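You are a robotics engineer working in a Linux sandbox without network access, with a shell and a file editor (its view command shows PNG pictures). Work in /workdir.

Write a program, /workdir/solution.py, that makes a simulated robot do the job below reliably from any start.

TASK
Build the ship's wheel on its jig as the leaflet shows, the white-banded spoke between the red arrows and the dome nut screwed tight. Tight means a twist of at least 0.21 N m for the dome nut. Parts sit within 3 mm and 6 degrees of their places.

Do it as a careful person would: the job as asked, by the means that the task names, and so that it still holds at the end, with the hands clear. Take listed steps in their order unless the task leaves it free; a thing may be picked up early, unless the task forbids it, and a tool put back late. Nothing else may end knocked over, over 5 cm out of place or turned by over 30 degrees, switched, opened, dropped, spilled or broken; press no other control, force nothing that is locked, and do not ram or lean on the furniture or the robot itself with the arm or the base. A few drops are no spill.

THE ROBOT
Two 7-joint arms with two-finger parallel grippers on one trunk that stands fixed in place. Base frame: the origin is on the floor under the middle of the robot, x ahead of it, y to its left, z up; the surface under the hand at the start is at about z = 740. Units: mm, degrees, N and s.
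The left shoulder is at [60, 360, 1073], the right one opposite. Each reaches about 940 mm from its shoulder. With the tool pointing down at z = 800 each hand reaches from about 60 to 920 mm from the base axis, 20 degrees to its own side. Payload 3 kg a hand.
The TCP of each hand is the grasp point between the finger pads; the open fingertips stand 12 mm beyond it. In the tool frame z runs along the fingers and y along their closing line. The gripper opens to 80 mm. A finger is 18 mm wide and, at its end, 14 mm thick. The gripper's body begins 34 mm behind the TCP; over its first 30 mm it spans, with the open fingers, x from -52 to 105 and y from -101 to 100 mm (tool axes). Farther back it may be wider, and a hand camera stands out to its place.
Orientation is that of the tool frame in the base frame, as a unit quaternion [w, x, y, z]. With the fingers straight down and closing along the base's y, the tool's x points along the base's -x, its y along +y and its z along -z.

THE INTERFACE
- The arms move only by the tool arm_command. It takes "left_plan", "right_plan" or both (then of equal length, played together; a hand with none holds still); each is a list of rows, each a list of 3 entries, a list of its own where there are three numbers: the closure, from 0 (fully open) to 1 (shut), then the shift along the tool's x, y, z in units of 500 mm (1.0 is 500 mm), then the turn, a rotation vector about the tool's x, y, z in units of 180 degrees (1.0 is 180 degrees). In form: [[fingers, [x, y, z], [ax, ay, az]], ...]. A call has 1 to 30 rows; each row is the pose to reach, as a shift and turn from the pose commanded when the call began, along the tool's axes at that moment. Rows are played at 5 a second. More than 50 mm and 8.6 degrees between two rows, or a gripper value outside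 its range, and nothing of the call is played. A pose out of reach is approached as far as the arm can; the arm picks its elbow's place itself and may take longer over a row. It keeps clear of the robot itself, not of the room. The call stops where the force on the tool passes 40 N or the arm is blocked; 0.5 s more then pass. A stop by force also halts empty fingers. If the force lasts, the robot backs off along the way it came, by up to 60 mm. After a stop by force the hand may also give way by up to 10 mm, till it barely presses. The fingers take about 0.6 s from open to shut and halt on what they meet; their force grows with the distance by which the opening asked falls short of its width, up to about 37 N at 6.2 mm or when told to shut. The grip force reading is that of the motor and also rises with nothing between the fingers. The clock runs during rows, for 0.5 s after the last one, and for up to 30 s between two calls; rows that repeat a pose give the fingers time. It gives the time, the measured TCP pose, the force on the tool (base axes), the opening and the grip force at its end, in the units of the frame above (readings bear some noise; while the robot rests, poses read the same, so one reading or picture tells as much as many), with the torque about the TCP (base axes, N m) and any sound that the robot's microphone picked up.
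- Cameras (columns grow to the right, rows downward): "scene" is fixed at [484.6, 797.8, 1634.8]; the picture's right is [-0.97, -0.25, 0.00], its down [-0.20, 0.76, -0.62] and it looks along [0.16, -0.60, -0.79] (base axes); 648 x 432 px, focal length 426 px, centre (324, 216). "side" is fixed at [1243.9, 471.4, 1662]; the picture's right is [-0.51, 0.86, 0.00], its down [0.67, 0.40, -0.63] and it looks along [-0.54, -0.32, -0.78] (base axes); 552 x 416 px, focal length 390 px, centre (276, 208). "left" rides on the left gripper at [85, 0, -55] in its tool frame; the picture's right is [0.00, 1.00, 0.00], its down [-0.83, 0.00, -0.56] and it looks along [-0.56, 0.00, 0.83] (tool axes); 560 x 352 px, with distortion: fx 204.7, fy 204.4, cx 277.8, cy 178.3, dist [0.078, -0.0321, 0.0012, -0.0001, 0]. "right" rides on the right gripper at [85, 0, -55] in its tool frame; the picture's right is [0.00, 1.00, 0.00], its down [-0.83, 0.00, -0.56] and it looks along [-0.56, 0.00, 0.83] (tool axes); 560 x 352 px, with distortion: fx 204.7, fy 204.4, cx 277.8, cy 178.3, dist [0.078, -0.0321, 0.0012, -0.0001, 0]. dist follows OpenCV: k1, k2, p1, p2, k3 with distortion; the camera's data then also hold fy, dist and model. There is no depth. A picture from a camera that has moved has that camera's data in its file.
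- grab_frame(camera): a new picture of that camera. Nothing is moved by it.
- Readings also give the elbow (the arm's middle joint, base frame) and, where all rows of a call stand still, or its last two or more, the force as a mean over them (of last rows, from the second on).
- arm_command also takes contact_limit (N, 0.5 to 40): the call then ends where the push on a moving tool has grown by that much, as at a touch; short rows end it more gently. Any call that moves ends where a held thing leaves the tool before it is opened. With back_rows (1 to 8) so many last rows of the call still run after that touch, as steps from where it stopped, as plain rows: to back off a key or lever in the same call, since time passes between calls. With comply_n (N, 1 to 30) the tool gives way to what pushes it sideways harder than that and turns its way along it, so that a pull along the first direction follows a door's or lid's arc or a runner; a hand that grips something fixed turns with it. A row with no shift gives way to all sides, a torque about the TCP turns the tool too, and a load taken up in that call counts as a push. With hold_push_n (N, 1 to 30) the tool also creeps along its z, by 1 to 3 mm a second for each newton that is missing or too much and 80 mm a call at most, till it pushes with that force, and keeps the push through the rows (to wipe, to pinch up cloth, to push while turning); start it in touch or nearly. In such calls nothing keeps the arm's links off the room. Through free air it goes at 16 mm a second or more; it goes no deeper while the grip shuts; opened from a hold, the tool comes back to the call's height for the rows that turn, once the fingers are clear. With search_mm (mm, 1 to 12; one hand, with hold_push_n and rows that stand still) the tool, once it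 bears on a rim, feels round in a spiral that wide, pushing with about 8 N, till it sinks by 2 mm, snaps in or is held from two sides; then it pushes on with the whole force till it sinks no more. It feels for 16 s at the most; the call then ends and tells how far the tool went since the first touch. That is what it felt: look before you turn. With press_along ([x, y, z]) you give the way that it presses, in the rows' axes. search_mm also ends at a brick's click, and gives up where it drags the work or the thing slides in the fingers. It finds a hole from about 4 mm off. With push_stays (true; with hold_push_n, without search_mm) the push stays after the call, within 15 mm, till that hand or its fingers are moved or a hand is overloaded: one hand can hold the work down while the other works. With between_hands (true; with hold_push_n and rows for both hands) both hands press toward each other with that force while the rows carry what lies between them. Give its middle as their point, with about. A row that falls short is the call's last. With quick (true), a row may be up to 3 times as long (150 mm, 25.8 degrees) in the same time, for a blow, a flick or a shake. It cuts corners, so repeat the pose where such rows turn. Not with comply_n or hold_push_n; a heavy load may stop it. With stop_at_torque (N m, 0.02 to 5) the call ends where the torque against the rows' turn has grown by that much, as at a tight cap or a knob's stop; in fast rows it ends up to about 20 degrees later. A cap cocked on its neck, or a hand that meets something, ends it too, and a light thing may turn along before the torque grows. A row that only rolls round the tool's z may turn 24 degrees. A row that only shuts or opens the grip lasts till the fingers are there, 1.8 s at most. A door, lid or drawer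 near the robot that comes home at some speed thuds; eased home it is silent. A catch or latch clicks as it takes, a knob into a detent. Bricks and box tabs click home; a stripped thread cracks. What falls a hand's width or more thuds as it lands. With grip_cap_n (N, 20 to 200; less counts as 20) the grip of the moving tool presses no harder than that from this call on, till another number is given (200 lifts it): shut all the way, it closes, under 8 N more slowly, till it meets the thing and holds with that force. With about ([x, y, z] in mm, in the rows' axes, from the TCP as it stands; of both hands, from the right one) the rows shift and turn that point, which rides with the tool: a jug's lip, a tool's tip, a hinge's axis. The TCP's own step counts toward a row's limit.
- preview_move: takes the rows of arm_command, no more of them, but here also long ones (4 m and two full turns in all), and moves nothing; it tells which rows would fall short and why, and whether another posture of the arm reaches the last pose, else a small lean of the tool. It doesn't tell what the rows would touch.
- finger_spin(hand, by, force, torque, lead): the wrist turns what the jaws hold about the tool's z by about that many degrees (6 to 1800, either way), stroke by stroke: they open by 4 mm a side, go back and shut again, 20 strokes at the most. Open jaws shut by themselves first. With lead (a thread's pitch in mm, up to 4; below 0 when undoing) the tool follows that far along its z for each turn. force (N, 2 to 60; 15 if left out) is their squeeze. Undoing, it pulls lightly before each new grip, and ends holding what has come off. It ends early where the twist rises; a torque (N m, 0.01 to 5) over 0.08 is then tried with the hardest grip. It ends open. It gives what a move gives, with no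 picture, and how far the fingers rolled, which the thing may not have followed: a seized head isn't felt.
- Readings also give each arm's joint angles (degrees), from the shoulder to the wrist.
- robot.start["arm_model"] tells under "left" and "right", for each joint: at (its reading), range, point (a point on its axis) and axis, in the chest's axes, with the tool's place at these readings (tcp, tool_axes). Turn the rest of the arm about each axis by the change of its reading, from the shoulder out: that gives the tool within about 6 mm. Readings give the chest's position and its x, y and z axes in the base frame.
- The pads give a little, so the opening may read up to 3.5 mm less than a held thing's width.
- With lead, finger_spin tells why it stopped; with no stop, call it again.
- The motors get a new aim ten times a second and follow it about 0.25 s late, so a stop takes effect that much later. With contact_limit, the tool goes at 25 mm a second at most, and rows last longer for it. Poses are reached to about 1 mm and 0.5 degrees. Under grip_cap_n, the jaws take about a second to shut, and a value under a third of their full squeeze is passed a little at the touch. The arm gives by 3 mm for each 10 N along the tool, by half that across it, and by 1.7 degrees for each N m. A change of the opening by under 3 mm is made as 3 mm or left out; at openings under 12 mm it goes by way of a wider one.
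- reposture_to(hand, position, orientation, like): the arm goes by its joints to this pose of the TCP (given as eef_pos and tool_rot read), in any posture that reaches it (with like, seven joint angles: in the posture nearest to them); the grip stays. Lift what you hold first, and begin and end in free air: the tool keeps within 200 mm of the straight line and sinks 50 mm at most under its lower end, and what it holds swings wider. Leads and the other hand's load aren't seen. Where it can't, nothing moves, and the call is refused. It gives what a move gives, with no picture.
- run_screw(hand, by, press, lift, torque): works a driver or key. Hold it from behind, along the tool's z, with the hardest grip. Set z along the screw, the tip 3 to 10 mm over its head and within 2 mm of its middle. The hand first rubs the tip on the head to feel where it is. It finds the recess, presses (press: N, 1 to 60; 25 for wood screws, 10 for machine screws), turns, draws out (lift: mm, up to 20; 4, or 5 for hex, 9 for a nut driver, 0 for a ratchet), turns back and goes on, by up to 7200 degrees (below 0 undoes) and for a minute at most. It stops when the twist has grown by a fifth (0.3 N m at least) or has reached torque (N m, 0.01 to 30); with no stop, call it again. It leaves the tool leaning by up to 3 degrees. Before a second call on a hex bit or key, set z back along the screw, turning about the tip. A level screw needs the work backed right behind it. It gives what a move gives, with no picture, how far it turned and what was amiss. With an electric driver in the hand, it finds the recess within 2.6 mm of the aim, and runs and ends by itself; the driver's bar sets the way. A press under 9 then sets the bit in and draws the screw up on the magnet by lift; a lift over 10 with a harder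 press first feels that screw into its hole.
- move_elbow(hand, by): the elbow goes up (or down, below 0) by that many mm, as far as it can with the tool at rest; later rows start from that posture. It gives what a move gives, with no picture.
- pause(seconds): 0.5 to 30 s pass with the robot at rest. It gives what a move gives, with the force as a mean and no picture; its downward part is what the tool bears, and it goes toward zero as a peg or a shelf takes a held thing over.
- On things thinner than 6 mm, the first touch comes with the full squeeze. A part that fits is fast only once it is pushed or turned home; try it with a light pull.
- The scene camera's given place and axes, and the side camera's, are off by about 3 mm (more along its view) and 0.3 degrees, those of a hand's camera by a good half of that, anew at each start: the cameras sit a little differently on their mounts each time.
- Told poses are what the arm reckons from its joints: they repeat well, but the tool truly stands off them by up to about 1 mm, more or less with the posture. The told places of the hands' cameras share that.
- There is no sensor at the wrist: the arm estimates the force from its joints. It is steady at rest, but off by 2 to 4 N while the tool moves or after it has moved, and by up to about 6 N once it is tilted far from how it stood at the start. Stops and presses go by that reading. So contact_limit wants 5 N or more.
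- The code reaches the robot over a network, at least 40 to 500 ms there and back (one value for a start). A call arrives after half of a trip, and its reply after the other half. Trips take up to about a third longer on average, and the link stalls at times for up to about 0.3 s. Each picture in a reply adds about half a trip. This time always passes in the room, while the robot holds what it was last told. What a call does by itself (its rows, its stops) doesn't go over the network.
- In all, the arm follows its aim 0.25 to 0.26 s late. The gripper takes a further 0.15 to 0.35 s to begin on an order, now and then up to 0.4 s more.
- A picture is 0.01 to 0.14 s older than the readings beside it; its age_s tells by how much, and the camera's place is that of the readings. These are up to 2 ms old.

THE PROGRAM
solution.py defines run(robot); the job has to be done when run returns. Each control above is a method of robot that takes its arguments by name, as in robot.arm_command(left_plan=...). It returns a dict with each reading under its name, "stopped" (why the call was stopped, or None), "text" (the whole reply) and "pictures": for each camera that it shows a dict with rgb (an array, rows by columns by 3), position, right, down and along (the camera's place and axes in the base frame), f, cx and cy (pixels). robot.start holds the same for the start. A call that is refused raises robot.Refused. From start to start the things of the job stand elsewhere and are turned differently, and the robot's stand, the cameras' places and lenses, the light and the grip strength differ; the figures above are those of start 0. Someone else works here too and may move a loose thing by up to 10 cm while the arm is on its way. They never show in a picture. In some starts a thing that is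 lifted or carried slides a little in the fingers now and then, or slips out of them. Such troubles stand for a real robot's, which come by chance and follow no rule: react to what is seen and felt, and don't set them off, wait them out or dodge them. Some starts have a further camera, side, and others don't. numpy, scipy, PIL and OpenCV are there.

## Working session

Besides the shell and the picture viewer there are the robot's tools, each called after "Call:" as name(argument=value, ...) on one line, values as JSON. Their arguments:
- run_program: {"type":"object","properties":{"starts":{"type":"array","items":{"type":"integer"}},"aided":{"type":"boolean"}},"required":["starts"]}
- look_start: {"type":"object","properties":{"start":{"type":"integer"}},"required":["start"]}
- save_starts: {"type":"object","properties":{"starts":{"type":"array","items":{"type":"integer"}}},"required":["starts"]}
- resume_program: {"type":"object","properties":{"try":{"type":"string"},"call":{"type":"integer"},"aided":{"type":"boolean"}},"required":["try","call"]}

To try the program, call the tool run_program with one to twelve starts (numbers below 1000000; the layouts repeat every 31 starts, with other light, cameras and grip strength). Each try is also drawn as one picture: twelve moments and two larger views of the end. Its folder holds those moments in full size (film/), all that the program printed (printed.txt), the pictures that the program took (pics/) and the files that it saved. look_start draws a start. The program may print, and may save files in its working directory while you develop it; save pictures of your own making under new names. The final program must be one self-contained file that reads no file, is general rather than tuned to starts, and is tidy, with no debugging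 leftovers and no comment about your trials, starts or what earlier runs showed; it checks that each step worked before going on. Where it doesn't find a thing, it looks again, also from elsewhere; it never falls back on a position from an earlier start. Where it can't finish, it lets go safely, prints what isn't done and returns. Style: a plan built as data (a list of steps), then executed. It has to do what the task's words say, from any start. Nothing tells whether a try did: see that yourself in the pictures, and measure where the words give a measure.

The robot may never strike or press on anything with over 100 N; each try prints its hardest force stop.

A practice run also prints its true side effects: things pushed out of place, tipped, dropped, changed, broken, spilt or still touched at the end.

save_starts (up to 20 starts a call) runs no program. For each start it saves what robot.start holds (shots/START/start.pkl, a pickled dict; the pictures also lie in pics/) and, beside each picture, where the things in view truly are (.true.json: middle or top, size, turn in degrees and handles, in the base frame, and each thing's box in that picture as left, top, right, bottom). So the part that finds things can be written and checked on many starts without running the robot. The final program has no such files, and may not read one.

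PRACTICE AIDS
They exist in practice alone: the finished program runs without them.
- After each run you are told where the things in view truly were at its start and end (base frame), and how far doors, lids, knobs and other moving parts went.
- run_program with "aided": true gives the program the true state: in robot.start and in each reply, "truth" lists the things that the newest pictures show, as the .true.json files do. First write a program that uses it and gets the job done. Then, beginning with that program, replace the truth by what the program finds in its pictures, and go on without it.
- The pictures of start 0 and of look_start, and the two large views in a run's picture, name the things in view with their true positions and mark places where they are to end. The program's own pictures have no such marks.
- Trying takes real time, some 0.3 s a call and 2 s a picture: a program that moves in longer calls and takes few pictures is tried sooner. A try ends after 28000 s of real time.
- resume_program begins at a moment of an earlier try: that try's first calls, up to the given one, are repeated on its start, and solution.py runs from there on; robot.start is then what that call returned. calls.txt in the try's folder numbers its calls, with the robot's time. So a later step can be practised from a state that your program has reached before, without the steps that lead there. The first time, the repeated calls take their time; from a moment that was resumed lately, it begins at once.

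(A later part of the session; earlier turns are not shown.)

```bash
cd /workdir && ls && wc -l src/*.py && cat build.py devtail.py && cat src/a_head.py src/b_shape.py src/c_parts.py
```

```text
L
R
build.py
c1.py
c2.py
c3.py
c4.py
c5.py
cal.py
cal_models.py
d1.py
d10.py
d2.py
d3.py
d4.py
d5.py
d6.py
d7.py
d8.py
d9.py
dev.py
devtail.py
dims.pkl
geo.py
h1.py
k1.py
k2.py
k3.py
lay0.pkl
lay1.pkl
lib_dev.py
mont.py
o0.txt
o1.txt
p1.py
p2.py
pics
runs
shots
solution.py
src
start0
t_hand.py
t_plan.py
t_small.py
t_survey.py
up.py
v
   77 src/a_head.py
   92 src/b_shape.py
  168 src/c_parts.py
  178 src/d_view.py
  244 src/e_find.py
  152 src/f_arm.py
  141 src/g_ways.py
  368 src/h_job.py
 1420 total
"""python3 build.py [extra.py]: concatenates src/*.py (+ a development tail) into solution.py"""
import glob,sys
parts=[open(f).read().rstrip('\n') for f in sorted(glob.glob('/workdir/src/*.py'))]
parts+=[open(f).read().rstrip('\n') for f in sys.argv[1:]]
open('/workdir/solution.py','w').write('\n\n\n'.join(parts)+'\n')
import pickle, time
np.set_printoptions(precision=2,suppress=True,linewidth=200)
LOG=open('log.txt','w')
KEPT=[]
def log(*a,level=1):
    print(*a,file=LOG,flush=True)
def keep(arm,view):
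    KEPT.append(dict(name=arm.name,tcp=arm.pose,gap=arm.read('finger_gap'),mount=arm.mount.pose,table=arm.table,t=arm.state['t']))
    log('   look',len(KEPT)-1,arm.name,'t',arm.state['t'],level=2)
    pickle.dump(KEPT,open('kept.pkl','wb'))
"""Build the ship's wheel on its jig in the order of the leaflet.

Every part is found and measured with the hand cameras by fitting a model of its edges to the
pictures. It is measured again in the fingers, lowered into its seat under a force limit, and
checked in a new picture before the next step begins.
"""
import math
from dataclasses import dataclass, replace
from functools import lru_cache
from itertools import product

import cv2
import numpy as np
from scipy.optimize import linear_sum_assignment
from scipy.spatial.transform import Rotation


# ---------------------------------------------------------------------------------------------
# Poses (4 x 4 matrices; mm and degrees)

def frame(place=(0, 0, 0), yaw=0.0, pitch=0.0, roll=0.0):
    pose = np.eye(4)
    pose[:3, :3] = Rotation.from_euler("ZYX", [yaw, pitch, roll], degrees=True).as_matrix()
    pose[:3, 3] = place
    return pose


def inverse(pose):
    back = np.eye(4)
    back[:3, :3] = pose[:3, :3].T
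    back[:3, 3] = -pose[:3, :3].T @ pose[:3, 3]
    return back


def carry(pose, points):
    return np.asarray(points, float) @ pose[:3, :3].T + pose[:3, 3]


def from_twist(twist):
    """A pose from three shifts and a rotation vector."""
    pose = np.eye(4)
    pose[:3, :3] = cv2.Rodrigues(np.radians(np.asarray(twist[3:], float)))[0]
    pose[:3, 3] = twist[:3]
    return pose


def to_twist(pose):
    return np.r_[pose[:3, 3], Rotation.from_matrix(pose[:3, :3]).as_rotvec(degrees=True)]


def shifted(pose, by):
    """The pose, shifted along the base's axes."""
    return frame(by) @ pose


def yaw_of(pose):
    return math.degrees(math.atan2(pose[1, 0], pose[0, 0]))


def tilt_of(pose):
    return math.degrees(math.acos(np.clip(pose[2, 2], -1, 1)))


def wrap(angle, period=360.0):
    return (angle + period / 2) % period - period / 2


def unit(vectors):
    vectors = np.asarray(vectors, float)
    return vectors / np.maximum(np.linalg.norm(vectors, axis=-1, keepdims=True), 1e-9)


def apart(a, b):
    """The level distance between two poses."""
    return float(np.linalg.norm(a[:2, 3] - b[:2, 3]))


# ---------------------------------------------------------------------------------------------
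# Shapes: each body is a loft, an array (ring, corner, xyz) of anticlockwise rings

def prism(outline, low, high):
    return np.array([[(x, y, z) for x, y in outline] for z in (low, high)], float)


def rectangle(x0, x1, y0, y1):
    return [(x0, y0), (x1, y0), (x1, y1), (x0, y1)]


def lathe(profile, sides):
    """A turned body about z from (height, radius) pairs."""
    a = np.arange(sides) * 2 * np.pi / sides
    return np.array([np.c_[r * np.cos(a), r * np.sin(a), np.full(sides, h)] for h, r in profile])


def along_x(loft):
    return loft[..., [2, 0, 1]]


def ring_of(loft, count, first=0.0):
    return [carry(frame(yaw=first + 360 * k / count), loft) for k in range(count)]


def sections(loft):
    return [loft[k:k + 2] for k in range(len(loft) - 1)]


def face_normals(loft):
    after = np.roll(loft, -1, axis=1)
    side = unit(np.cross(after[1:] - loft[:-1], loft[1:] - after[:-1]))
    return side, unit(np.cross(loft[-1], after[-1]).sum(0))


def loft_edges(loft):
    """Rows of start, end and the normals of the two faces that meet there."""
    side, cap = face_normals(loft)
    caps = np.broadcast_to(cap, (1,) + loft.shape[1:])
    rings = np.stack([loft, np.roll(loft, -1, axis=1), np.r_[-caps, side], np.r_[side, caps]], 2)
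    ribs = np.stack([loft[:-1], loft[1:], np.roll(side, 1, axis=1), side], 2)
    return np.r_[rings.reshape(-1, 4, 3), ribs.reshape(-1, 4, 3)]


class Shape:
    """Points along the edges of a thing, and convex solids that tell what it hides."""

    def __init__(self, lofts, solids, spacing=1.5, counts=None):
        edges = np.concatenate([loft_edges(loft) for loft in lofts])
        length = np.linalg.norm(edges[:, 1] - edges[:, 0], axis=1)
        self.counts = np.maximum(np.round(length / spacing), 1).astype(int) if counts is None else counts
        index = np.repeat(np.arange(len(edges)), self.counts)
        share = np.concatenate([(np.arange(n) + 0.5) / n for n in self.counts])
        start, end, self.normal_a, self.normal_b = edges[index].transpose(1, 0, 2)
        self.points = start + (end - start) * share[:, None]
        self.tangents = unit(end - start)
        self.lengths = (length / self.counts)[index]
        self.creased = (self.normal_a * self.normal_b).sum(1) < math.cos(math.radians(50))
        self.solids = solids
        planes = []
        for solid in solids:
            side, cap = face_normals(solid)
            normals = np.r_[side.reshape(-1, 3), [cap, -cap]]
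            through = np.r_[solid[:-1].reshape(-1, 3), solid[[-1, 0], 0]]
            planes.append(np.c_[normals, (normals * through).sum(1)])
        self.first_plane = np.cumsum([0] + [len(p) for p in planes[:-1]])
        self.planes = np.concatenate(planes)
        corners = np.concatenate([solid.reshape(-1, 3) for solid in solids])
        self.middle = (corners.min(0) + corners.max(0)) / 2
        self.radius = np.linalg.norm(corners - self.middle, axis=1).max()

    def distance(self, points):
        """About how far the nearest of the points (own axes) lies outside the solids."""
        points = points[np.linalg.norm(points - self.middle, axis=1) < self.radius + 20]
        heights = points @ self.planes[:, :3].T - self.planes[:, 3]
        return float(np.maximum.reduceat(heights, self.first_plane, axis=1).min(initial=20))

    def hides(self, eye, points, margin=-0.25):
        """Which of the points (own axes) lie behind or in the solids, grown by the margin."""
        rays = points - eye
        nearest = np.clip(rays @ (self.middle - eye) / (rays * rays).sum(1), 0, 1)
        hidden = np.linalg.norm(eye + rays * nearest[:, None] - self.middle, axis=1) < self.radius + 3
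        if hidden.any():
            slope = rays[hidden] @ self.planes[:, :3].T
            slope[np.abs(slope) < 1e-9] = 1e-9
            cut = (self.planes[:, 3] + margin - self.planes[:, :3] @ eye) / slope
            enter = np.maximum.reduceat(np.where(slope < 0, cut, 0.0), self.first_plane, axis=1)
            leave = np.minimum.reduceat(np.where(slope > 0, cut, 1.0), self.first_plane, axis=1)
            hidden[hidden] = (np.maximum(enter, 0) < np.minimum(leave, 1)).any(1)
        return hidden


# ---------------------------------------------------------------------------------------------
# The parts of the kit and the robot's fingers

TABLE_HEIGHT = 740.0
JIG_THICKNESS = 12.0
JIG_RADIUS = 157.4
STUD_HEIGHT = 52.0
RIM_RADIUS = 119.6
PIXEL_MIDDLE = 0.5


def jig_shape():
    pegs = []
    for y in (12.0, -12.0):
        peg = np.r_[prism(rectangle(135, 146.7, y - 5, y + 5), 0, 12.2),
                    prism(rectangle(137.3, 144.4, y - 2.7, y + 2.7), 0, 15)[1:]]
        pegs += ring_of(peg, 8)
    marks = [prism(outline, 0, 0.05) for outline in (
        rectangle(50.3, 100, -5.8, 5.8),
        [(142.3, 22.5), (155, 42), (129.6, 42)], [(142.3, -22.5), (129.6, -42), (155, -42)])]
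    post = [prism(rectangle(-6.5, 6.5, -6.5, 6.5), 0, 17.7), lathe([(17.7, 4.7), (STUD_HEIGHT, 4.7)], 16)]
    disc = lathe([(-JIG_THICKNESS, JIG_RADIUS), (0, JIG_RADIUS)], 96)
    return Shape(pegs + marks + post + [disc], pegs + post + [disc[:, ::4]])


def hub_shape():
    spread = math.radians(13.1)
    wedge = [(17.9, 0)] + [(41.8 * math.cos(a), 41.8 * math.sin(a)) for a in np.linspace(-spread, spread, 4)]
    wedges = ring_of(prism(wedge, 4, 15.8), 8, 22.5)
    disc, boss = lathe([(0, 42.2), (4, 42.2)], 48), lathe([(4, 13.65), (35.2, 13.65)], 24)
    return Shape(wedges + [disc, boss, hub_bore()], wedges + [disc[:, ::2], boss])


def hub_bore():
    return prism(rectangle(-6.9, 6.9, -6.9, 6.9), 35.2, 35.25)


def spoke_shape(banded):
    """x runs from the tenon to the handle; the origin is the middle of the notched block."""
    half = [(-14.9, -10.8), (-4.7, -10.8), (-4.7, -5.2), (4.7, -5.2), (4.7, -10.8), (14.9, -10.8)]
    block = prism(half + [(-x, -y) for x, y in half], -10.7, 10.7)
    boxes = [prism(rectangle(*box), -10.7, 10.7)
             for box in ((-14.9, -4.7, -10.8, 10.8), (-4.7, 4.7, -5.2, 5.2), (4.7, 14.9, -10.8, 10.8))]
    tenon = prism([(-103.9, -4), (-99.9, -5.8), (-73.6, -5.8), (-73.6, 5.8), (-99.9, 5.8), (-103.9, 4)], -5.8, 5.2)
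    shaft = [(-73.6, 5.8), (-70.3, 7), (-67.1, 5.4), (-60.8, 5.45), (-46.7, 7.5), (-38.6, 8),
             (-24.7, 5.8), (-21, 8), (-18.1, 6), (-14.9, 6.2)]
    if banded:
        shaft[4:6] = (-52, 6.7), (-51.9, 9.8), (-30.6, 9.8), (-30.5, 6.7)
    handle = [(14.9, 6), (30.1, 6), (33.1, 8.5), (35.6, 6.4), (49.3, 8.4), (59.9, 9.8), (69, 8.3),
              (73.2, 4.6), (75, 0.8)]
    turned = [along_x(lathe(profile, 24)) for profile in (shaft, handle)]
    return Shape([block, tenon] + turned, boxes + [tenon] + [s for t in turned for s in sections(t[:, ::3])])


def segment_shape():
    """x points away from the wheel's middle."""
    half, gap = math.radians(22.5), 11.7
    radial, across = np.array([math.cos(half), math.sin(half)]), np.array([math.sin(half), -math.cos(half)])

    def arc(radius):
        end = half - math.asin(gap / radius)
        return [(radius * math.cos(a) - RIM_RADIUS, radius * math.sin(a)) for a in np.linspace(-end, end, 9)]

    outer, inner = arc(RIM_RADIUS + 12.85), arc(RIM_RADIUS - 12.85)
    tenon = [tuple(radial * (RIM_RADIUS + r) + across * off - (RIM_RADIUS, 0))
             for r, off in ((3.7, gap), (3.7, 6.6), (-3.7, 6.6), (-3.7, gap))]
    mirrored = [(x, -y) for x, y in tenon[::-1]]
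    pieces = [[inner[k], outer[k], outer[k + 2], inner[k + 2]] for k in range(0, 8, 2)] + [tenon, mirrored]
    return Shape([prism(outer + tenon + inner[::-1] + mirrored, -9.7, 9.7)], [prism(p, -9.7, 9.7) for p in pieces])


def cap_shape():
    body = lathe([(0, 43.2), (1.7, 43.2), (5, 18.4), (22.3, 18.3)], 48)
    return Shape([body, lathe([(22.3, 5.4), (22.35, 5.4)], 16)], sections(body[:, ::2]))


def nut_shape():
    hexagon = ring_of(lathe([(0, 16), (13.6, 16)], 6), 1, 30)[0]
    dome = lathe([(13.6, 12.5)] + [(14.5 + 12.2 * math.sin(a), 12.5 * math.cos(a))
                                   for a in np.radians([0, 17, 34, 51, 68, 85])], 24)
    return Shape([hexagon, dome], [hexagon, dome[:, ::2]])


def leaflet_shape():
    """The board and the stand behind it; the origin is the middle of its foot, x points back."""
    wedge = prism([(0, 0), (152, 0), (152, 263)], -212, 212)
    return Shape([carry(frame(roll=90), wedge)], [carry(frame(roll=90), wedge)], spacing=30)


def leaflet_marks():
    """Points on the leaflet's lower pictures and on the blank paper between them."""
    pictures = [(y + 15 * dy, up + 15 * dup) for dy, dup in product((-1, 0, 1), repeat=2)
                for y, up in ((150, 40), (25, 52), (-125, 50), (150, 130), (50, 130), (-50, 130), (-150, 125))]
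    paper = [(y, up) for up in (22, 40, 58, 76) for y in (206, 92, 82, -35, -50, -70, -86, -165, -180, -200)]
    paper += [(y, up) for up in (115, 135, 155) for y in (205, 194, 106, 94, 6, -6, -94, -206)]
    return [carry(frame(pitch=30), [(0, y, up) for y, up in points]) for points in (pictures, paper)]


def finger_shape(opening):
    """Both fingers and the front of the gripper's body, in the tool's axes."""
    y = opening / 2
    pad = prism(rectangle(-9, 9, y, y + 14), -12, 12)
    shank = np.array([[(u, v, z) for u, v in rectangle(-w, w, y + near, y + far)]
                      for z, w, near, far in ((-45, 11, 3, 28), (-10, 9, 3, 15))], float)
    bodies = ring_of(pad, 2) + ring_of(shank, 2) + [prism(rectangle(-30, 22, -100, 100), -90, -45)]
    return Shape(bodies, bodies, spacing=20)


def gripper_points(opening):
    """Points on the fingers, the gripper's body and its camera, in the tool's axes."""
    fingers = [(x, side * (opening / 2 + share * thickness), z)
               for side in (-1, 1) for x in (-9, -3, 3, 9) for share in (0, 0.5, 1)
               for z, thickness in ((12, 14), (6, 14), (0, 14), (-7, 15), (-15, 17), (-24, 21))]
    body = [(x, y, z) for x, z in ((-30, -50), (-20, -34), (0, -34), (20, -34), (30, -50))
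            for y in np.linspace(-101, 101, 25)]
    fittings = [(x, y, z) for x, z in ((-54, -44), (-42, -44), (75, -58), (84, -51), (92, -46), (101, -58), (110, -70))
                for y in (-18, -9, 0, 9, 18)]
    return np.array(fingers + body + fittings, float)


@dataclass(frozen=True, eq=False)
class Kind:
    name: str
    shape: Shape
    stuff: str      # "wood" or "brass"
    rest: float     # height of its origin over what it lies on
    period: float   # it fits the same after this turn about its z; 0 if it is round
    width: float    # between the fingers
    ledge: float    # height, from its origin, of what lies under the fingertips
    holds: list     # poses at which the fingers can take it, closing along y
    stages: tuple   # heights over its seat at which it is lined up, just clear of what it enters
    nudges: tuple   # (x, y, turn) by which the aim is varied where it does not go in at once


def turns(first, step):
    return [frame(yaw=turn) for turn in range(first, 360, step)]


def on_rim(angle):
    return frame(yaw=angle) @ frame((RIM_RADIUS, 0, 0))


ROUND_NUDGES = ((0, 0, 0), (0.8, 0, 0), (-0.8, 0, 0), (0, 0.8, 0), (0, -0.8, 0))
SPOKE_NUDGES = tuple((-0.3, -0.37 * turn, turn) for turn in (0, 0.6, -0.6, 1.2, -1.2))
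SEGMENT_NUDGES = ROUND_NUDGES + ((0, 0, 1.2), (0, 0, -1.2))

JIG = jig_shape()
LEAFLET = leaflet_shape()
HUB = Kind("hub", hub_shape(), "brass", 0, 90, 27.3, 15.8, turns(0, 30), (56, 21), ROUND_NUDGES)
SPOKE = Kind("spoke", spoke_shape(False), "wood", 11, 360, 21.6, -11, turns(0, 180), (15,), SPOKE_NUDGES)
KING = replace(SPOKE, name="white-banded spoke", shape=spoke_shape(True))
SEGMENT = Kind("segment", segment_shape(), "wood", 10, 360, 25.7, -10,
               [inverse(on_rim(0)) @ on_rim(angle) @ turn for angle in (0, 6, -6) for turn in turns(90, 180)],
               (25,), SEGMENT_NUDGES)
CAP = Kind("cap", cap_shape(), "brass", 0, 0, 36.8, 5, turns(0, 30), (40,), ROUND_NUDGES)
NUT = Kind("nut", nut_shape(), "brass", 0, 60, 27.7, 0, turns(30, 60), (5,), ROUND_NUDGES)
SPOKES = (SPOKE, KING)
BORE = Shape([hub_bore()], [hub_bore()], spacing=0.8)


@dataclass(eq=False)
class Part:
    kind: Kind
    pose: np.ndarray

    @property
    def shape(self):
        return self.kind.shape
```

```bash
cd /workdir && cat src/d_view.py src/e_find.py
```

```text
# ---------------------------------------------------------------------------------------------
# Pictures and the fitting of shapes to them

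class Body:
    """A pose to be measured. `sigma` tells how well it is known beforehand, along and about its
    own axes; zero keeps that part of it fixed."""

    def __init__(self, pose, sigma=(0,) * 6, shape=None):
        self.prior = np.array(pose, float)
        self.sigma = np.array(sigma, float)
        self.twist = np.zeros(6)
        self.shape = shape

    @property
    def pose(self):
        return self.prior @ from_twist(self.twist)


class View:
    """A picture. The camera stands at the told pose, then the arm's error, then its mount's."""

    def __init__(self, picture, mount=None, table=None):
        self.rgb = picture["rgb"].astype(np.float32)
        self.size = np.array(self.rgb.shape[1::-1])
        self.smooth = cv2.GaussianBlur(self.rgb, (0, 0), 0.6)
        self.focal = np.array([picture["f"], picture.get("fy", picture["f"])])
        self.centre = np.array([picture["cx"], picture["cy"]]) - PIXEL_MIDDLE
        self.dist = np.array(picture.get("dist", np.zeros(5)), float)
        told = frame(picture["position"])
        axes = np.array([picture["right"], picture["down"], picture["along"]], float).T
        told[:3, :3] = Rotation.from_matrix(axes).as_matrix()
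        self.told = Body(told)
        self.mount = mount or Body(np.eye(4))
        self.blockers = []
        logs = np.log(self.smooth + 4)
        self.tint = logs[..., :2] - logs[..., 1:]
        self.table = table_tint([self]) if table is None else table

    @property
    def pose(self):
        return self.told.pose @ self.mount.pose

    def lens(self, points):
        """Pixels of points in the camera's axes; those behind it or far aside land outside."""
        depth = np.maximum(points[..., 2], 1e-3)
        x, y = points[..., 0] / depth, points[..., 1] / depth
        k1, k2, p1, p2, k3 = self.dist
        r = np.minimum(x * x + y * y, 2.9)
        gain = 1 + r * (k1 + r * (k2 + r * k3))
        bent = np.stack([x * gain + 2 * p1 * x * y + p2 * (r + 2 * x * x),
                         y * gain + p1 * (r + 2 * y * y) + 2 * p2 * x * y], -1)
        return np.where((x * x + y * y < 9)[..., None], bent * self.focal + self.centre, -1e3)

    def pixels(self, points):
        return self.lens(carry(inverse(self.pose), points))

    def inside(self, pixels, margin=2):
        return ((pixels > margin) & (pixels < self.size - 1 - margin)).all(-1)

    def shows(self, points, others=()):
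        """Which points lie in the picture with nothing known in front of them."""
        shown = self.inside(self.pixels(points))
        for other in self.blockers + list(others):
            to_other = inverse(other.pose)
            eye = carry(to_other, self.pose[:3, 3])
            shown[shown] = ~other.shape.hides(eye, carry(to_other, points[shown]), 1.5)
        return shown


def sample(image, pixels):
    """Bilinear values of an image at an array (rows, columns, 2) of pixels."""
    pixels = pixels.astype(np.float32)
    return cv2.remap(image, pixels[..., 0], pixels[..., 1], cv2.INTER_LINEAR, borderMode=cv2.BORDER_REPLICATE)


def visible_edges(view, body, others):
    """Indices of the body's edge points that the view shows."""
    shape, pose = body.shape, body.pose
    eye = view.pose[:3, 3]
    own_eye = carry(inverse(pose), eye)
    sight = unit(own_eye - shape.points)
    a, b = (shape.normal_a * sight).sum(1), (shape.normal_b * sight).sum(1)
    index = np.flatnonzero((a * b < 0) | (shape.creased & (a > 0) & (b > 0)))
    index = index[view.inside(view.pixels(carry(pose, shape.points[index])), 4)]
    index = index[~shape.hides(own_eye, shape.points[index])]
    for other in list(others) + view.blockers:
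        if other is not body and len(index):
            to_other = inverse(other.pose)
            margin = 1.5 if other in view.blockers else -0.25
            points = carry(to_other @ pose, shape.points[index])
            index = index[~other.shape.hides(carry(to_other, eye), points, margin)]
    return index


class Trace:
    """The edges that a picture shows across the visible edge points of a body."""

    STEP = 0.5

    def __init__(self, view, body, others, reach):
        self.view, self.body = view, body
        self.index = visible_edges(view, body, others)
        shape = body.shape
        self.points = shape.points[self.index]
        self.origin = self.project()
        ahead = view.pixels(carry(body.pose, self.points + 0.1 * shape.tangents[self.index])) - self.origin
        self.normals = unit(ahead)[:, ::-1] * (1, -1)
        self.weights = np.minimum(10 * np.linalg.norm(ahead, axis=1) * shape.lengths[self.index], 3.0) / 3
        self.places = self.strengths = np.zeros((len(self.index), 1))
        if not len(self.index):
            return
        offsets = np.arange(-reach - 1, reach + 1.01, self.STEP)
        across = self.origin[:, None] + self.normals[:, None] * offsets[:, None]
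        along = unit(ahead)[:, None]
        colours = sum(sample(view.smooth, across + along * k) for k in (-0.8, 0, 0.8)) / 3
        change = (colours[:, 2:] - colours[:, :-2]) / (2 * self.STEP)
        grey = change.mean(2, keepdims=True)
        slope = np.linalg.norm(grey + 2.5 * (change - grey), axis=2)
        before, here, after = slope[:, :-2], slope[:, 1:-1], slope[:, 2:]
        bend = np.minimum(before - 2 * here + after, -1e-6)
        self.places = offsets[2:-2] + self.STEP * np.clip((before - after) / (2 * bend), -0.5, 0.5)
        contrast = here / (colours[:, 2:-2].mean(2) + 25)
        self.strengths = ((here > before) & (here >= after)) * np.clip((contrast - 0.03) / 0.12, 0, 1)

    def project(self):
        return self.view.pixels(carry(self.body.pose, self.points))

    def offsets(self):
        return ((self.project() - self.origin) * self.normals).sum(1)

    def match(self, width):
        """For each point, the way to the edge that it most likely belongs to, and its belief."""
        ways = self.places - self.offsets()[:, None]
        belief = self.strengths * np.exp(-0.5 * (ways / width) ** 2)
        total = belief.sum(1)
        return (belief * ways).sum(1) / (total + 1e-9), total / (total + 0.25)


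def fit(views, bodies, others=(), widths=(3, 2, 1.3, 0.9, 0.7)):
    """Move the free poses until the bodies' edges lie on the pictures' edges.
    Returns the share of each body's visible edges that is confirmed."""
    everything = list(bodies) + list(others)
    unknown = list(dict.fromkeys(list(bodies) + [b for v in views for b in (v.told, v.mount)]))
    slots = [(body, k) for body in unknown for k in np.flatnonzero(body.sigma)]
    stiffness = np.array([body.sigma[k] ** -2 for body, k in slots])
    for width in widths:
        traces = [Trace(v, b, everything, math.ceil(2.5 * width + 1)) for v in views for b in bodies]
        traces = [t for t in traces if len(t.index)]
        slopes = [sensitivity(trace, slots) for trace in traces]
        for _ in range(4 if slots else 0):
            normal = np.diag(stiffness)
            pull = -stiffness * np.array([body.twist[k] for body, k in slots])
            for trace, slope in zip(traces, slopes):
                way, belief = trace.match(width)
                weighted = slope.T * (belief * trace.weights / width ** 2)
                normal, pull = normal + weighted @ slope, pull + weighted @ way
            for (body, k), step in zip(slots, np.linalg.solve(normal, pull)):
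                body.twist[k] += step
    shares = []
    for body in bodies:
        own = [t for t in traces if t.body is body]
        seen = sum(t.weights.sum() for t in own)
        shares.append(sum(t.match(0.7)[1] @ t.weights for t in own) / (0.8 * seen + 3))
    return shares


def sensitivity(trace, slots):
    """How far each point of a trace moves across its edge for a unit of each unknown."""
    base = trace.offsets()
    slope = np.zeros((len(base), len(slots)))
    for column, (body, k) in enumerate(slots):
        if body in (trace.body, trace.view.told, trace.view.mount):
            body.twist[k] += 0.01
            slope[:, column] = (trace.offsets() - base) / 0.01
            body.twist[k] -= 0.01
    return slope


# ---------------------------------------------------------------------------------------------
# Finding things by their colour and outline

CELL = 2.0


def ramp(value, low, high):
    return np.clip((value - low) / (high - low), 0, 1)


def table_tint(views):
    """The table is the bluest of the large, evenly tinted areas."""
    tints = np.concatenate([v.tint[::2, ::2][v.smooth[::2, ::2, 1] > 60] for v in views])
    counts, reds, yellows = np.histogram2d(tints[:, 0], tints[:, 1], bins=60, range=[[-0.3, 0.3]] * 2)
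    counts = cv2.GaussianBlur(counts, (0, 0), 1.2)
    peaks = np.argwhere((counts >= cv2.dilate(counts, np.ones((5, 5)))) & (counts > 0.2 * counts.max()))
    i, j = min(peaks, key=lambda peak: peak.sum())
    return np.array([reds[i], yellows[j]]) + 0.005


def stuff_of(tint, stuff):
    """How much tints (red over green, green over blue, less the table's) look like that stuff."""
    red, yellow = tint[..., 0], tint[..., 1]
    if stuff == "wood":
        return ramp(red - 0.5 * yellow, 0.04, 0.11) * ramp(red - 0.7 * yellow, 0, 0.08) * ramp(red, 0.85, 0.7)
    if stuff == "brass":
        return ramp(yellow, 0.38, 0.58) * ramp(0.85 * yellow - red, 0, 0.1)
    if stuff == "plywood":
        return ramp(yellow, 0.1, 0.18) * ramp(yellow, 0.5, 0.4) * ramp(red - 0.5 * yellow, 0.12, 0.05)
    if stuff == "red":
        return ramp(red - 0.7 * yellow, 0.35, 0.6)
    return ramp(red + yellow, 0.17, 0.3)


class Chart:
    """What several views show of a level plane, drawn as seen from above."""

    def __init__(self, views, low, high, height):
        self.low = np.array(low, float)
        xs, ys = (np.arange(a, b, CELL) for a, b in zip(low, high))
        grid = np.stack(np.meshgrid(xs, ys, [height], indexing="ij"), -1)[:, :, 0]
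        self.tints, self.weights = [], []
        for view in views:
            sight = grid - view.pose[:3, 3]
            sharpness = (np.abs(sight[..., 2]) / np.linalg.norm(sight, axis=-1) ** 2 * 300) ** 3
            coarse = view.shows(grid[::3, ::3].reshape(-1, 3)).reshape(grid[::3, ::3].shape[:2])
            coarse = cv2.erode(coarse.astype(np.uint8), np.ones((3, 3), np.uint8))
            shown = coarse.repeat(3, 0).repeat(3, 1)[:len(xs), :len(ys)]
            self.tints.append(sample(view.tint, view.pixels(grid)) - view.table)
            self.weights.append(shown * sharpness)
        self.seen = sum(self.weights) > 0.01

    def layer(self, stuff):
        total = sum(w * stuff_of(t, stuff) for t, w in zip(self.tints, self.weights))
        return (total / (sum(self.weights) + 1e-3)).astype(np.float32)

    def place(self, cell):
        return self.low + CELL * np.array(cell)

    def cell(self, place):
        return np.round((np.asarray(place)[..., :2] - self.low) / CELL).astype(int)


def footprint(shape, pose, low, size):
    """The cells, counted from the corner `low`, that a shape covers."""
    mask = np.zeros(size, np.uint8)
    for solid in shape.solids:
        cells = (carry(pose, solid.reshape(-1, 3))[:, :2] - low) / CELL
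        cv2.fillConvexPoly(mask, cv2.convexHull(np.round(cells[:, ::-1] * 16).astype(np.int32)), 1, shift=4)
    return mask


def disc(radius):
    return cv2.getStructuringElement(cv2.MORPH_ELLIPSE, (2 * round(radius / CELL) + 1,) * 2)


def outline_peaks(chart, layer, shape, yaws, least, most):
    """Places and turns at which the shape's footprint is filled and its surroundings are not."""
    half = int((shape.radius + np.linalg.norm(shape.middle[:2]) + 16) / CELL)
    best, turns = np.zeros(layer.shape, np.float32), np.zeros(layer.shape)
    for yaw in yaws:
        inner = footprint(shape, frame(yaw=yaw), np.full(2, -half * CELL), (2 * half + 1,) * 2)
        ring = cv2.dilate(inner, disc(10)) - cv2.dilate(inner, disc(2))
        score = cv2.filter2D(layer, -1, inner / inner.sum() - ring / ring.sum(), borderType=cv2.BORDER_CONSTANT)
        turns[score > best] = yaw
        best = np.maximum(best, score)
    cells = np.argwhere((best > least) & (best >= cv2.dilate(best, disc(14))))
    cells = sorted(cells, key=lambda cell: -best[tuple(cell)])[:most]
    return [(chart.place(cell), turns[tuple(cell)]) for cell in cells]


def find_jig(views, low, high):
    """The jig as a measured body, or None."""
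    height = TABLE_HEIGHT + JIG_THICKNESS
    chart = Chart(views, low, high, height)
    red = chart.layer("red")
    for place, _ in outline_peaks(chart, chart.layer("plywood"), JIG, [0], 0.3, 3):
        ways = chart.place(np.argwhere(red > 0.4)) - place
        ways = ways[np.linalg.norm(ways, axis=1) < JIG_RADIUS + 5]
        if len(ways) > 20:
            x, y = np.median(ways, axis=0)
            jig = Body(frame([*place, height], math.degrees(math.atan2(y, x))), (8, 8, 3, 0, 0, 5), JIG)
            if fit(best_views(views, jig, 3), [jig], widths=(4, 3, 2, 1.3, 0.9))[0] > 0.5:
                return jig
    return None


def best_views(views, body, count, points=None):
    """The views that show most of the body, or of some points on it, and from nearest."""
    points = carry(body.pose, body.shape.points[::17] if points is None else points)

    def worth(view):
        return view.shows(points).mean() ** 3 / np.linalg.norm(view.pose[:3, 3] - body.pose[:3, 3]) ** 2

    ranked = sorted(((worth(view), k) for k, view in enumerate(views)), reverse=True)
    return [views[k] for value, k in ranked[:count] if value > 0.2 * ranked[0][0]]


def stuff_at(views, points, stuff, others=()):
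    """How much the points that the views show look like that stuff, on average."""
    values = [np.zeros(0)]
    for view in views:
        shown = points[view.shows(points, others)]
        if len(shown):
            values.append(stuff_of(sample(view.tint, view.pixels(shown)[None])[0] - view.table, stuff))
    return float(np.concatenate(values).sum() / (len(np.concatenate(values)) + 1))


def core_points(shape):
    """Points spread through the inside of a shape."""
    middles = [(solid.reshape(-1, 3), solid.reshape(-1, 3).mean(0)) for solid in shape.solids]
    return np.concatenate([middle + 0.6 * (corners[::max(len(corners) // 12, 1)] - middle)
                           for corners, middle in middles])


def measure(views, kind, pose, sigma, others=(), widths=(3, 2, 1.3, 0.9, 0.7)):
    """Fit a part to the views from a first guess. Returns its pose and a score from 0 to 1."""
    body = Body(pose, sigma, kind.shape)
    if not kind.period:
        body.sigma[5] = 0
    share = fit(views, [body], others, widths)[0]
    filled = stuff_at(views, carry(body.pose, core_points(kind.shape)), kind.stuff, others)
    return body.pose, min(share, 1.0) * float(ramp(filled, 0.1, 0.55))


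def overlap(kind_a, pose_a, kind_b, pose_b):
    low, size = pose_a[:2, 3] - 120, (120, 120)
    a, b = footprint(kind_a.shape, pose_a, low, size), footprint(kind_b.shape, pose_b, low, size)
    return (a & b).sum() / max(min(a.sum(), b.sum()), 1)


def square_up(views, pose):
    """The hub's slots repeat every 45 degrees, but its square bore only every 90."""
    choices = [pose, pose @ frame(yaw=45)]
    shares = [fit(views, [Body(choice, shape=BORE)], widths=(0.7,))[0] for choice in choices]
    return choices[int(np.argmax(shares))]


def find_parts(views, low, high, floor, others=()):
    """Parts that lie flat at the height `floor`, as (kind, pose, score), best first."""
    chart = Chart(views, low, high, floor + 11)
    layers = {stuff: chart.layer(stuff) for stuff in ("wood", "brass")}
    searches = {SPOKE: (range(0, 360, 4), 14), SEGMENT: (range(0, 360, 10), 26),
                HUB: ([0], 3), CAP: ([0], 3), NUT: ([0], 6)}
    found = []
    for kind in sorted(searches, key=lambda k: -k.shape.radius):
        for place, yaw in outline_peaks(chart, layers[kind.stuff], kind.shape, searches[kind][0], 0.22, searches[kind][1]):
            pose = frame([*place, floor + kind.rest], yaw)
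            if any(score > 0.6 and overlap(kind, pose, other, at) > 0.4 and other.shape.radius > 1.2 * kind.shape.radius
                   for other, at, score in found):
                continue
            guesses = {SPOKE: [np.eye(4), frame((-29, 0, 0), 180)], SEGMENT: [np.eye(4), frame((-3, 0, 0), 180)],
                       HUB: [frame(yaw=a) for a in (0, 15, 30)], NUT: [frame(yaw=a) for a in (0, 20, 40)]}
            near = best_views(views, Body(pose, shape=kind.shape), 2)
            tries = [measure(near, kind, pose @ guess, (5, 5, 1, 0, 0, 8), others, (4, 2.5, 1.5, 0.9))
                     for guess in guesses.get(kind, [np.eye(4)])]
            pose, score = max(tries, key=lambda t: t[1])
            if score > 0.4:
                found.append((kind, square_up(near, pose) if kind is HUB else pose, score))
    kept = []
    for kind, pose, score in sorted(found, key=lambda f: -f[2] * f[0].shape.radius ** 0.3):
        if all(overlap(kind, pose, other, at) < 0.3 for other, at, _ in kept):
            kept.append((KING if kind is SPOKE and band_of(views, pose) > 0.5 else kind, pose, score))
    return kept


def band_of(views, pose):
    """How little the middle of a spoke's shaft looks like wood."""
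    points = carry(pose, [(x, y, 3) for x in np.linspace(-50, -35, 8) for y in (-3, 0, 3)])
    return 1 - stuff_at(best_views(views, Body(pose, shape=SPOKE.shape), 2), points, "wood")




def blank_out(image, view, things, value=0.0):
    """Paint over what the things cover in an image of the view."""
    for thing in things:
        for solid in thing.shape.solids:
            pixels = view.pixels(carry(thing.pose, solid.reshape(-1, 3)))
            pixels = pixels[pixels[:, 0] > -900]
            if len(pixels) > 2:
                cv2.fillConvexPoly(image, cv2.convexHull(np.round(pixels).astype(np.int32)), value)
    return image


def evidence(view, stuff, known=()):
    """An image: 1 where the view shows that stuff, -1 where it does not, 0 where it cannot tell."""
    image = (2 * stuff_of(view.tint - view.table, stuff) - 1).astype(np.float32)
    image[[0, -1]] = image[:, [0, -1]] = 0
    return cv2.GaussianBlur(blank_out(image, view, [*view.blockers, *known]), (0, 0), 1.0)


def evolve(poses, worth, spread, rounds=14):
    """Improve on a crowd of poses by varying the best ones. Returns those and their worth, best first."""
    random = np.random.default_rng(0)
    for k in range(rounds):
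        best = poses[np.argsort(-worth(poses))[:120]]
        twists = random.normal(size=(12 * len(best), 6)) * spread * 0.85 ** k
        changes = np.tile(np.eye(4), (len(twists), 1, 1))
        changes[:, :3, :3] = Rotation.from_rotvec(twists[:, 3:], degrees=True).as_matrix()
        changes[:, :3, 3] = twists[:, :3]
        poses = np.r_[best, best.repeat(12, 0) @ changes]
    values = worth(poses)
    return poses[np.argsort(-values)], np.sort(values)[::-1]


def mean_evidence(views, images, points, poses):
    """For each of many poses, the mean evidence at the points that ride with it."""
    places = (poses[:, None, :3, :3] @ points[:, :, None])[..., 0] + poses[:, None, :3, 3]
    return np.mean([sample(image, view.pixels(places)).mean(1) for view, image in zip(views, images)], axis=0)


def find_leaflet(views, jig):
    """The leaflet's stand beyond the jig, by the pattern of its pictures, or None."""
    pictures, paper = leaflet_marks()
    foot = frame((0, 0, -JIG_THICKNESS)) @ jig.pose
    views = best_views(views, Body(foot @ frame((240, 0, 0)), shape=LEAFLET), 5, pictures)
    images = [evidence(view, "print") for view in views]
    poses = np.array([foot @ frame((x, y, 0), yaw) for x, y, yaw in
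                      product(range(150, 350, 14), range(-160, 170, 14), range(-20, 21, 5))])
    poses, values = evolve(poses, lambda p: mean_evidence(views, images, pictures, p) - mean_evidence(views, images, paper, p),
                           np.array((5, 5, 0, 0, 0, 2)), 8)
    log("leaflet", to_twist(inverse(foot) @ poses[0]), values[0])
    return Body(poses[0], shape=LEAFLET) if values[0] > 0.5 else None
```

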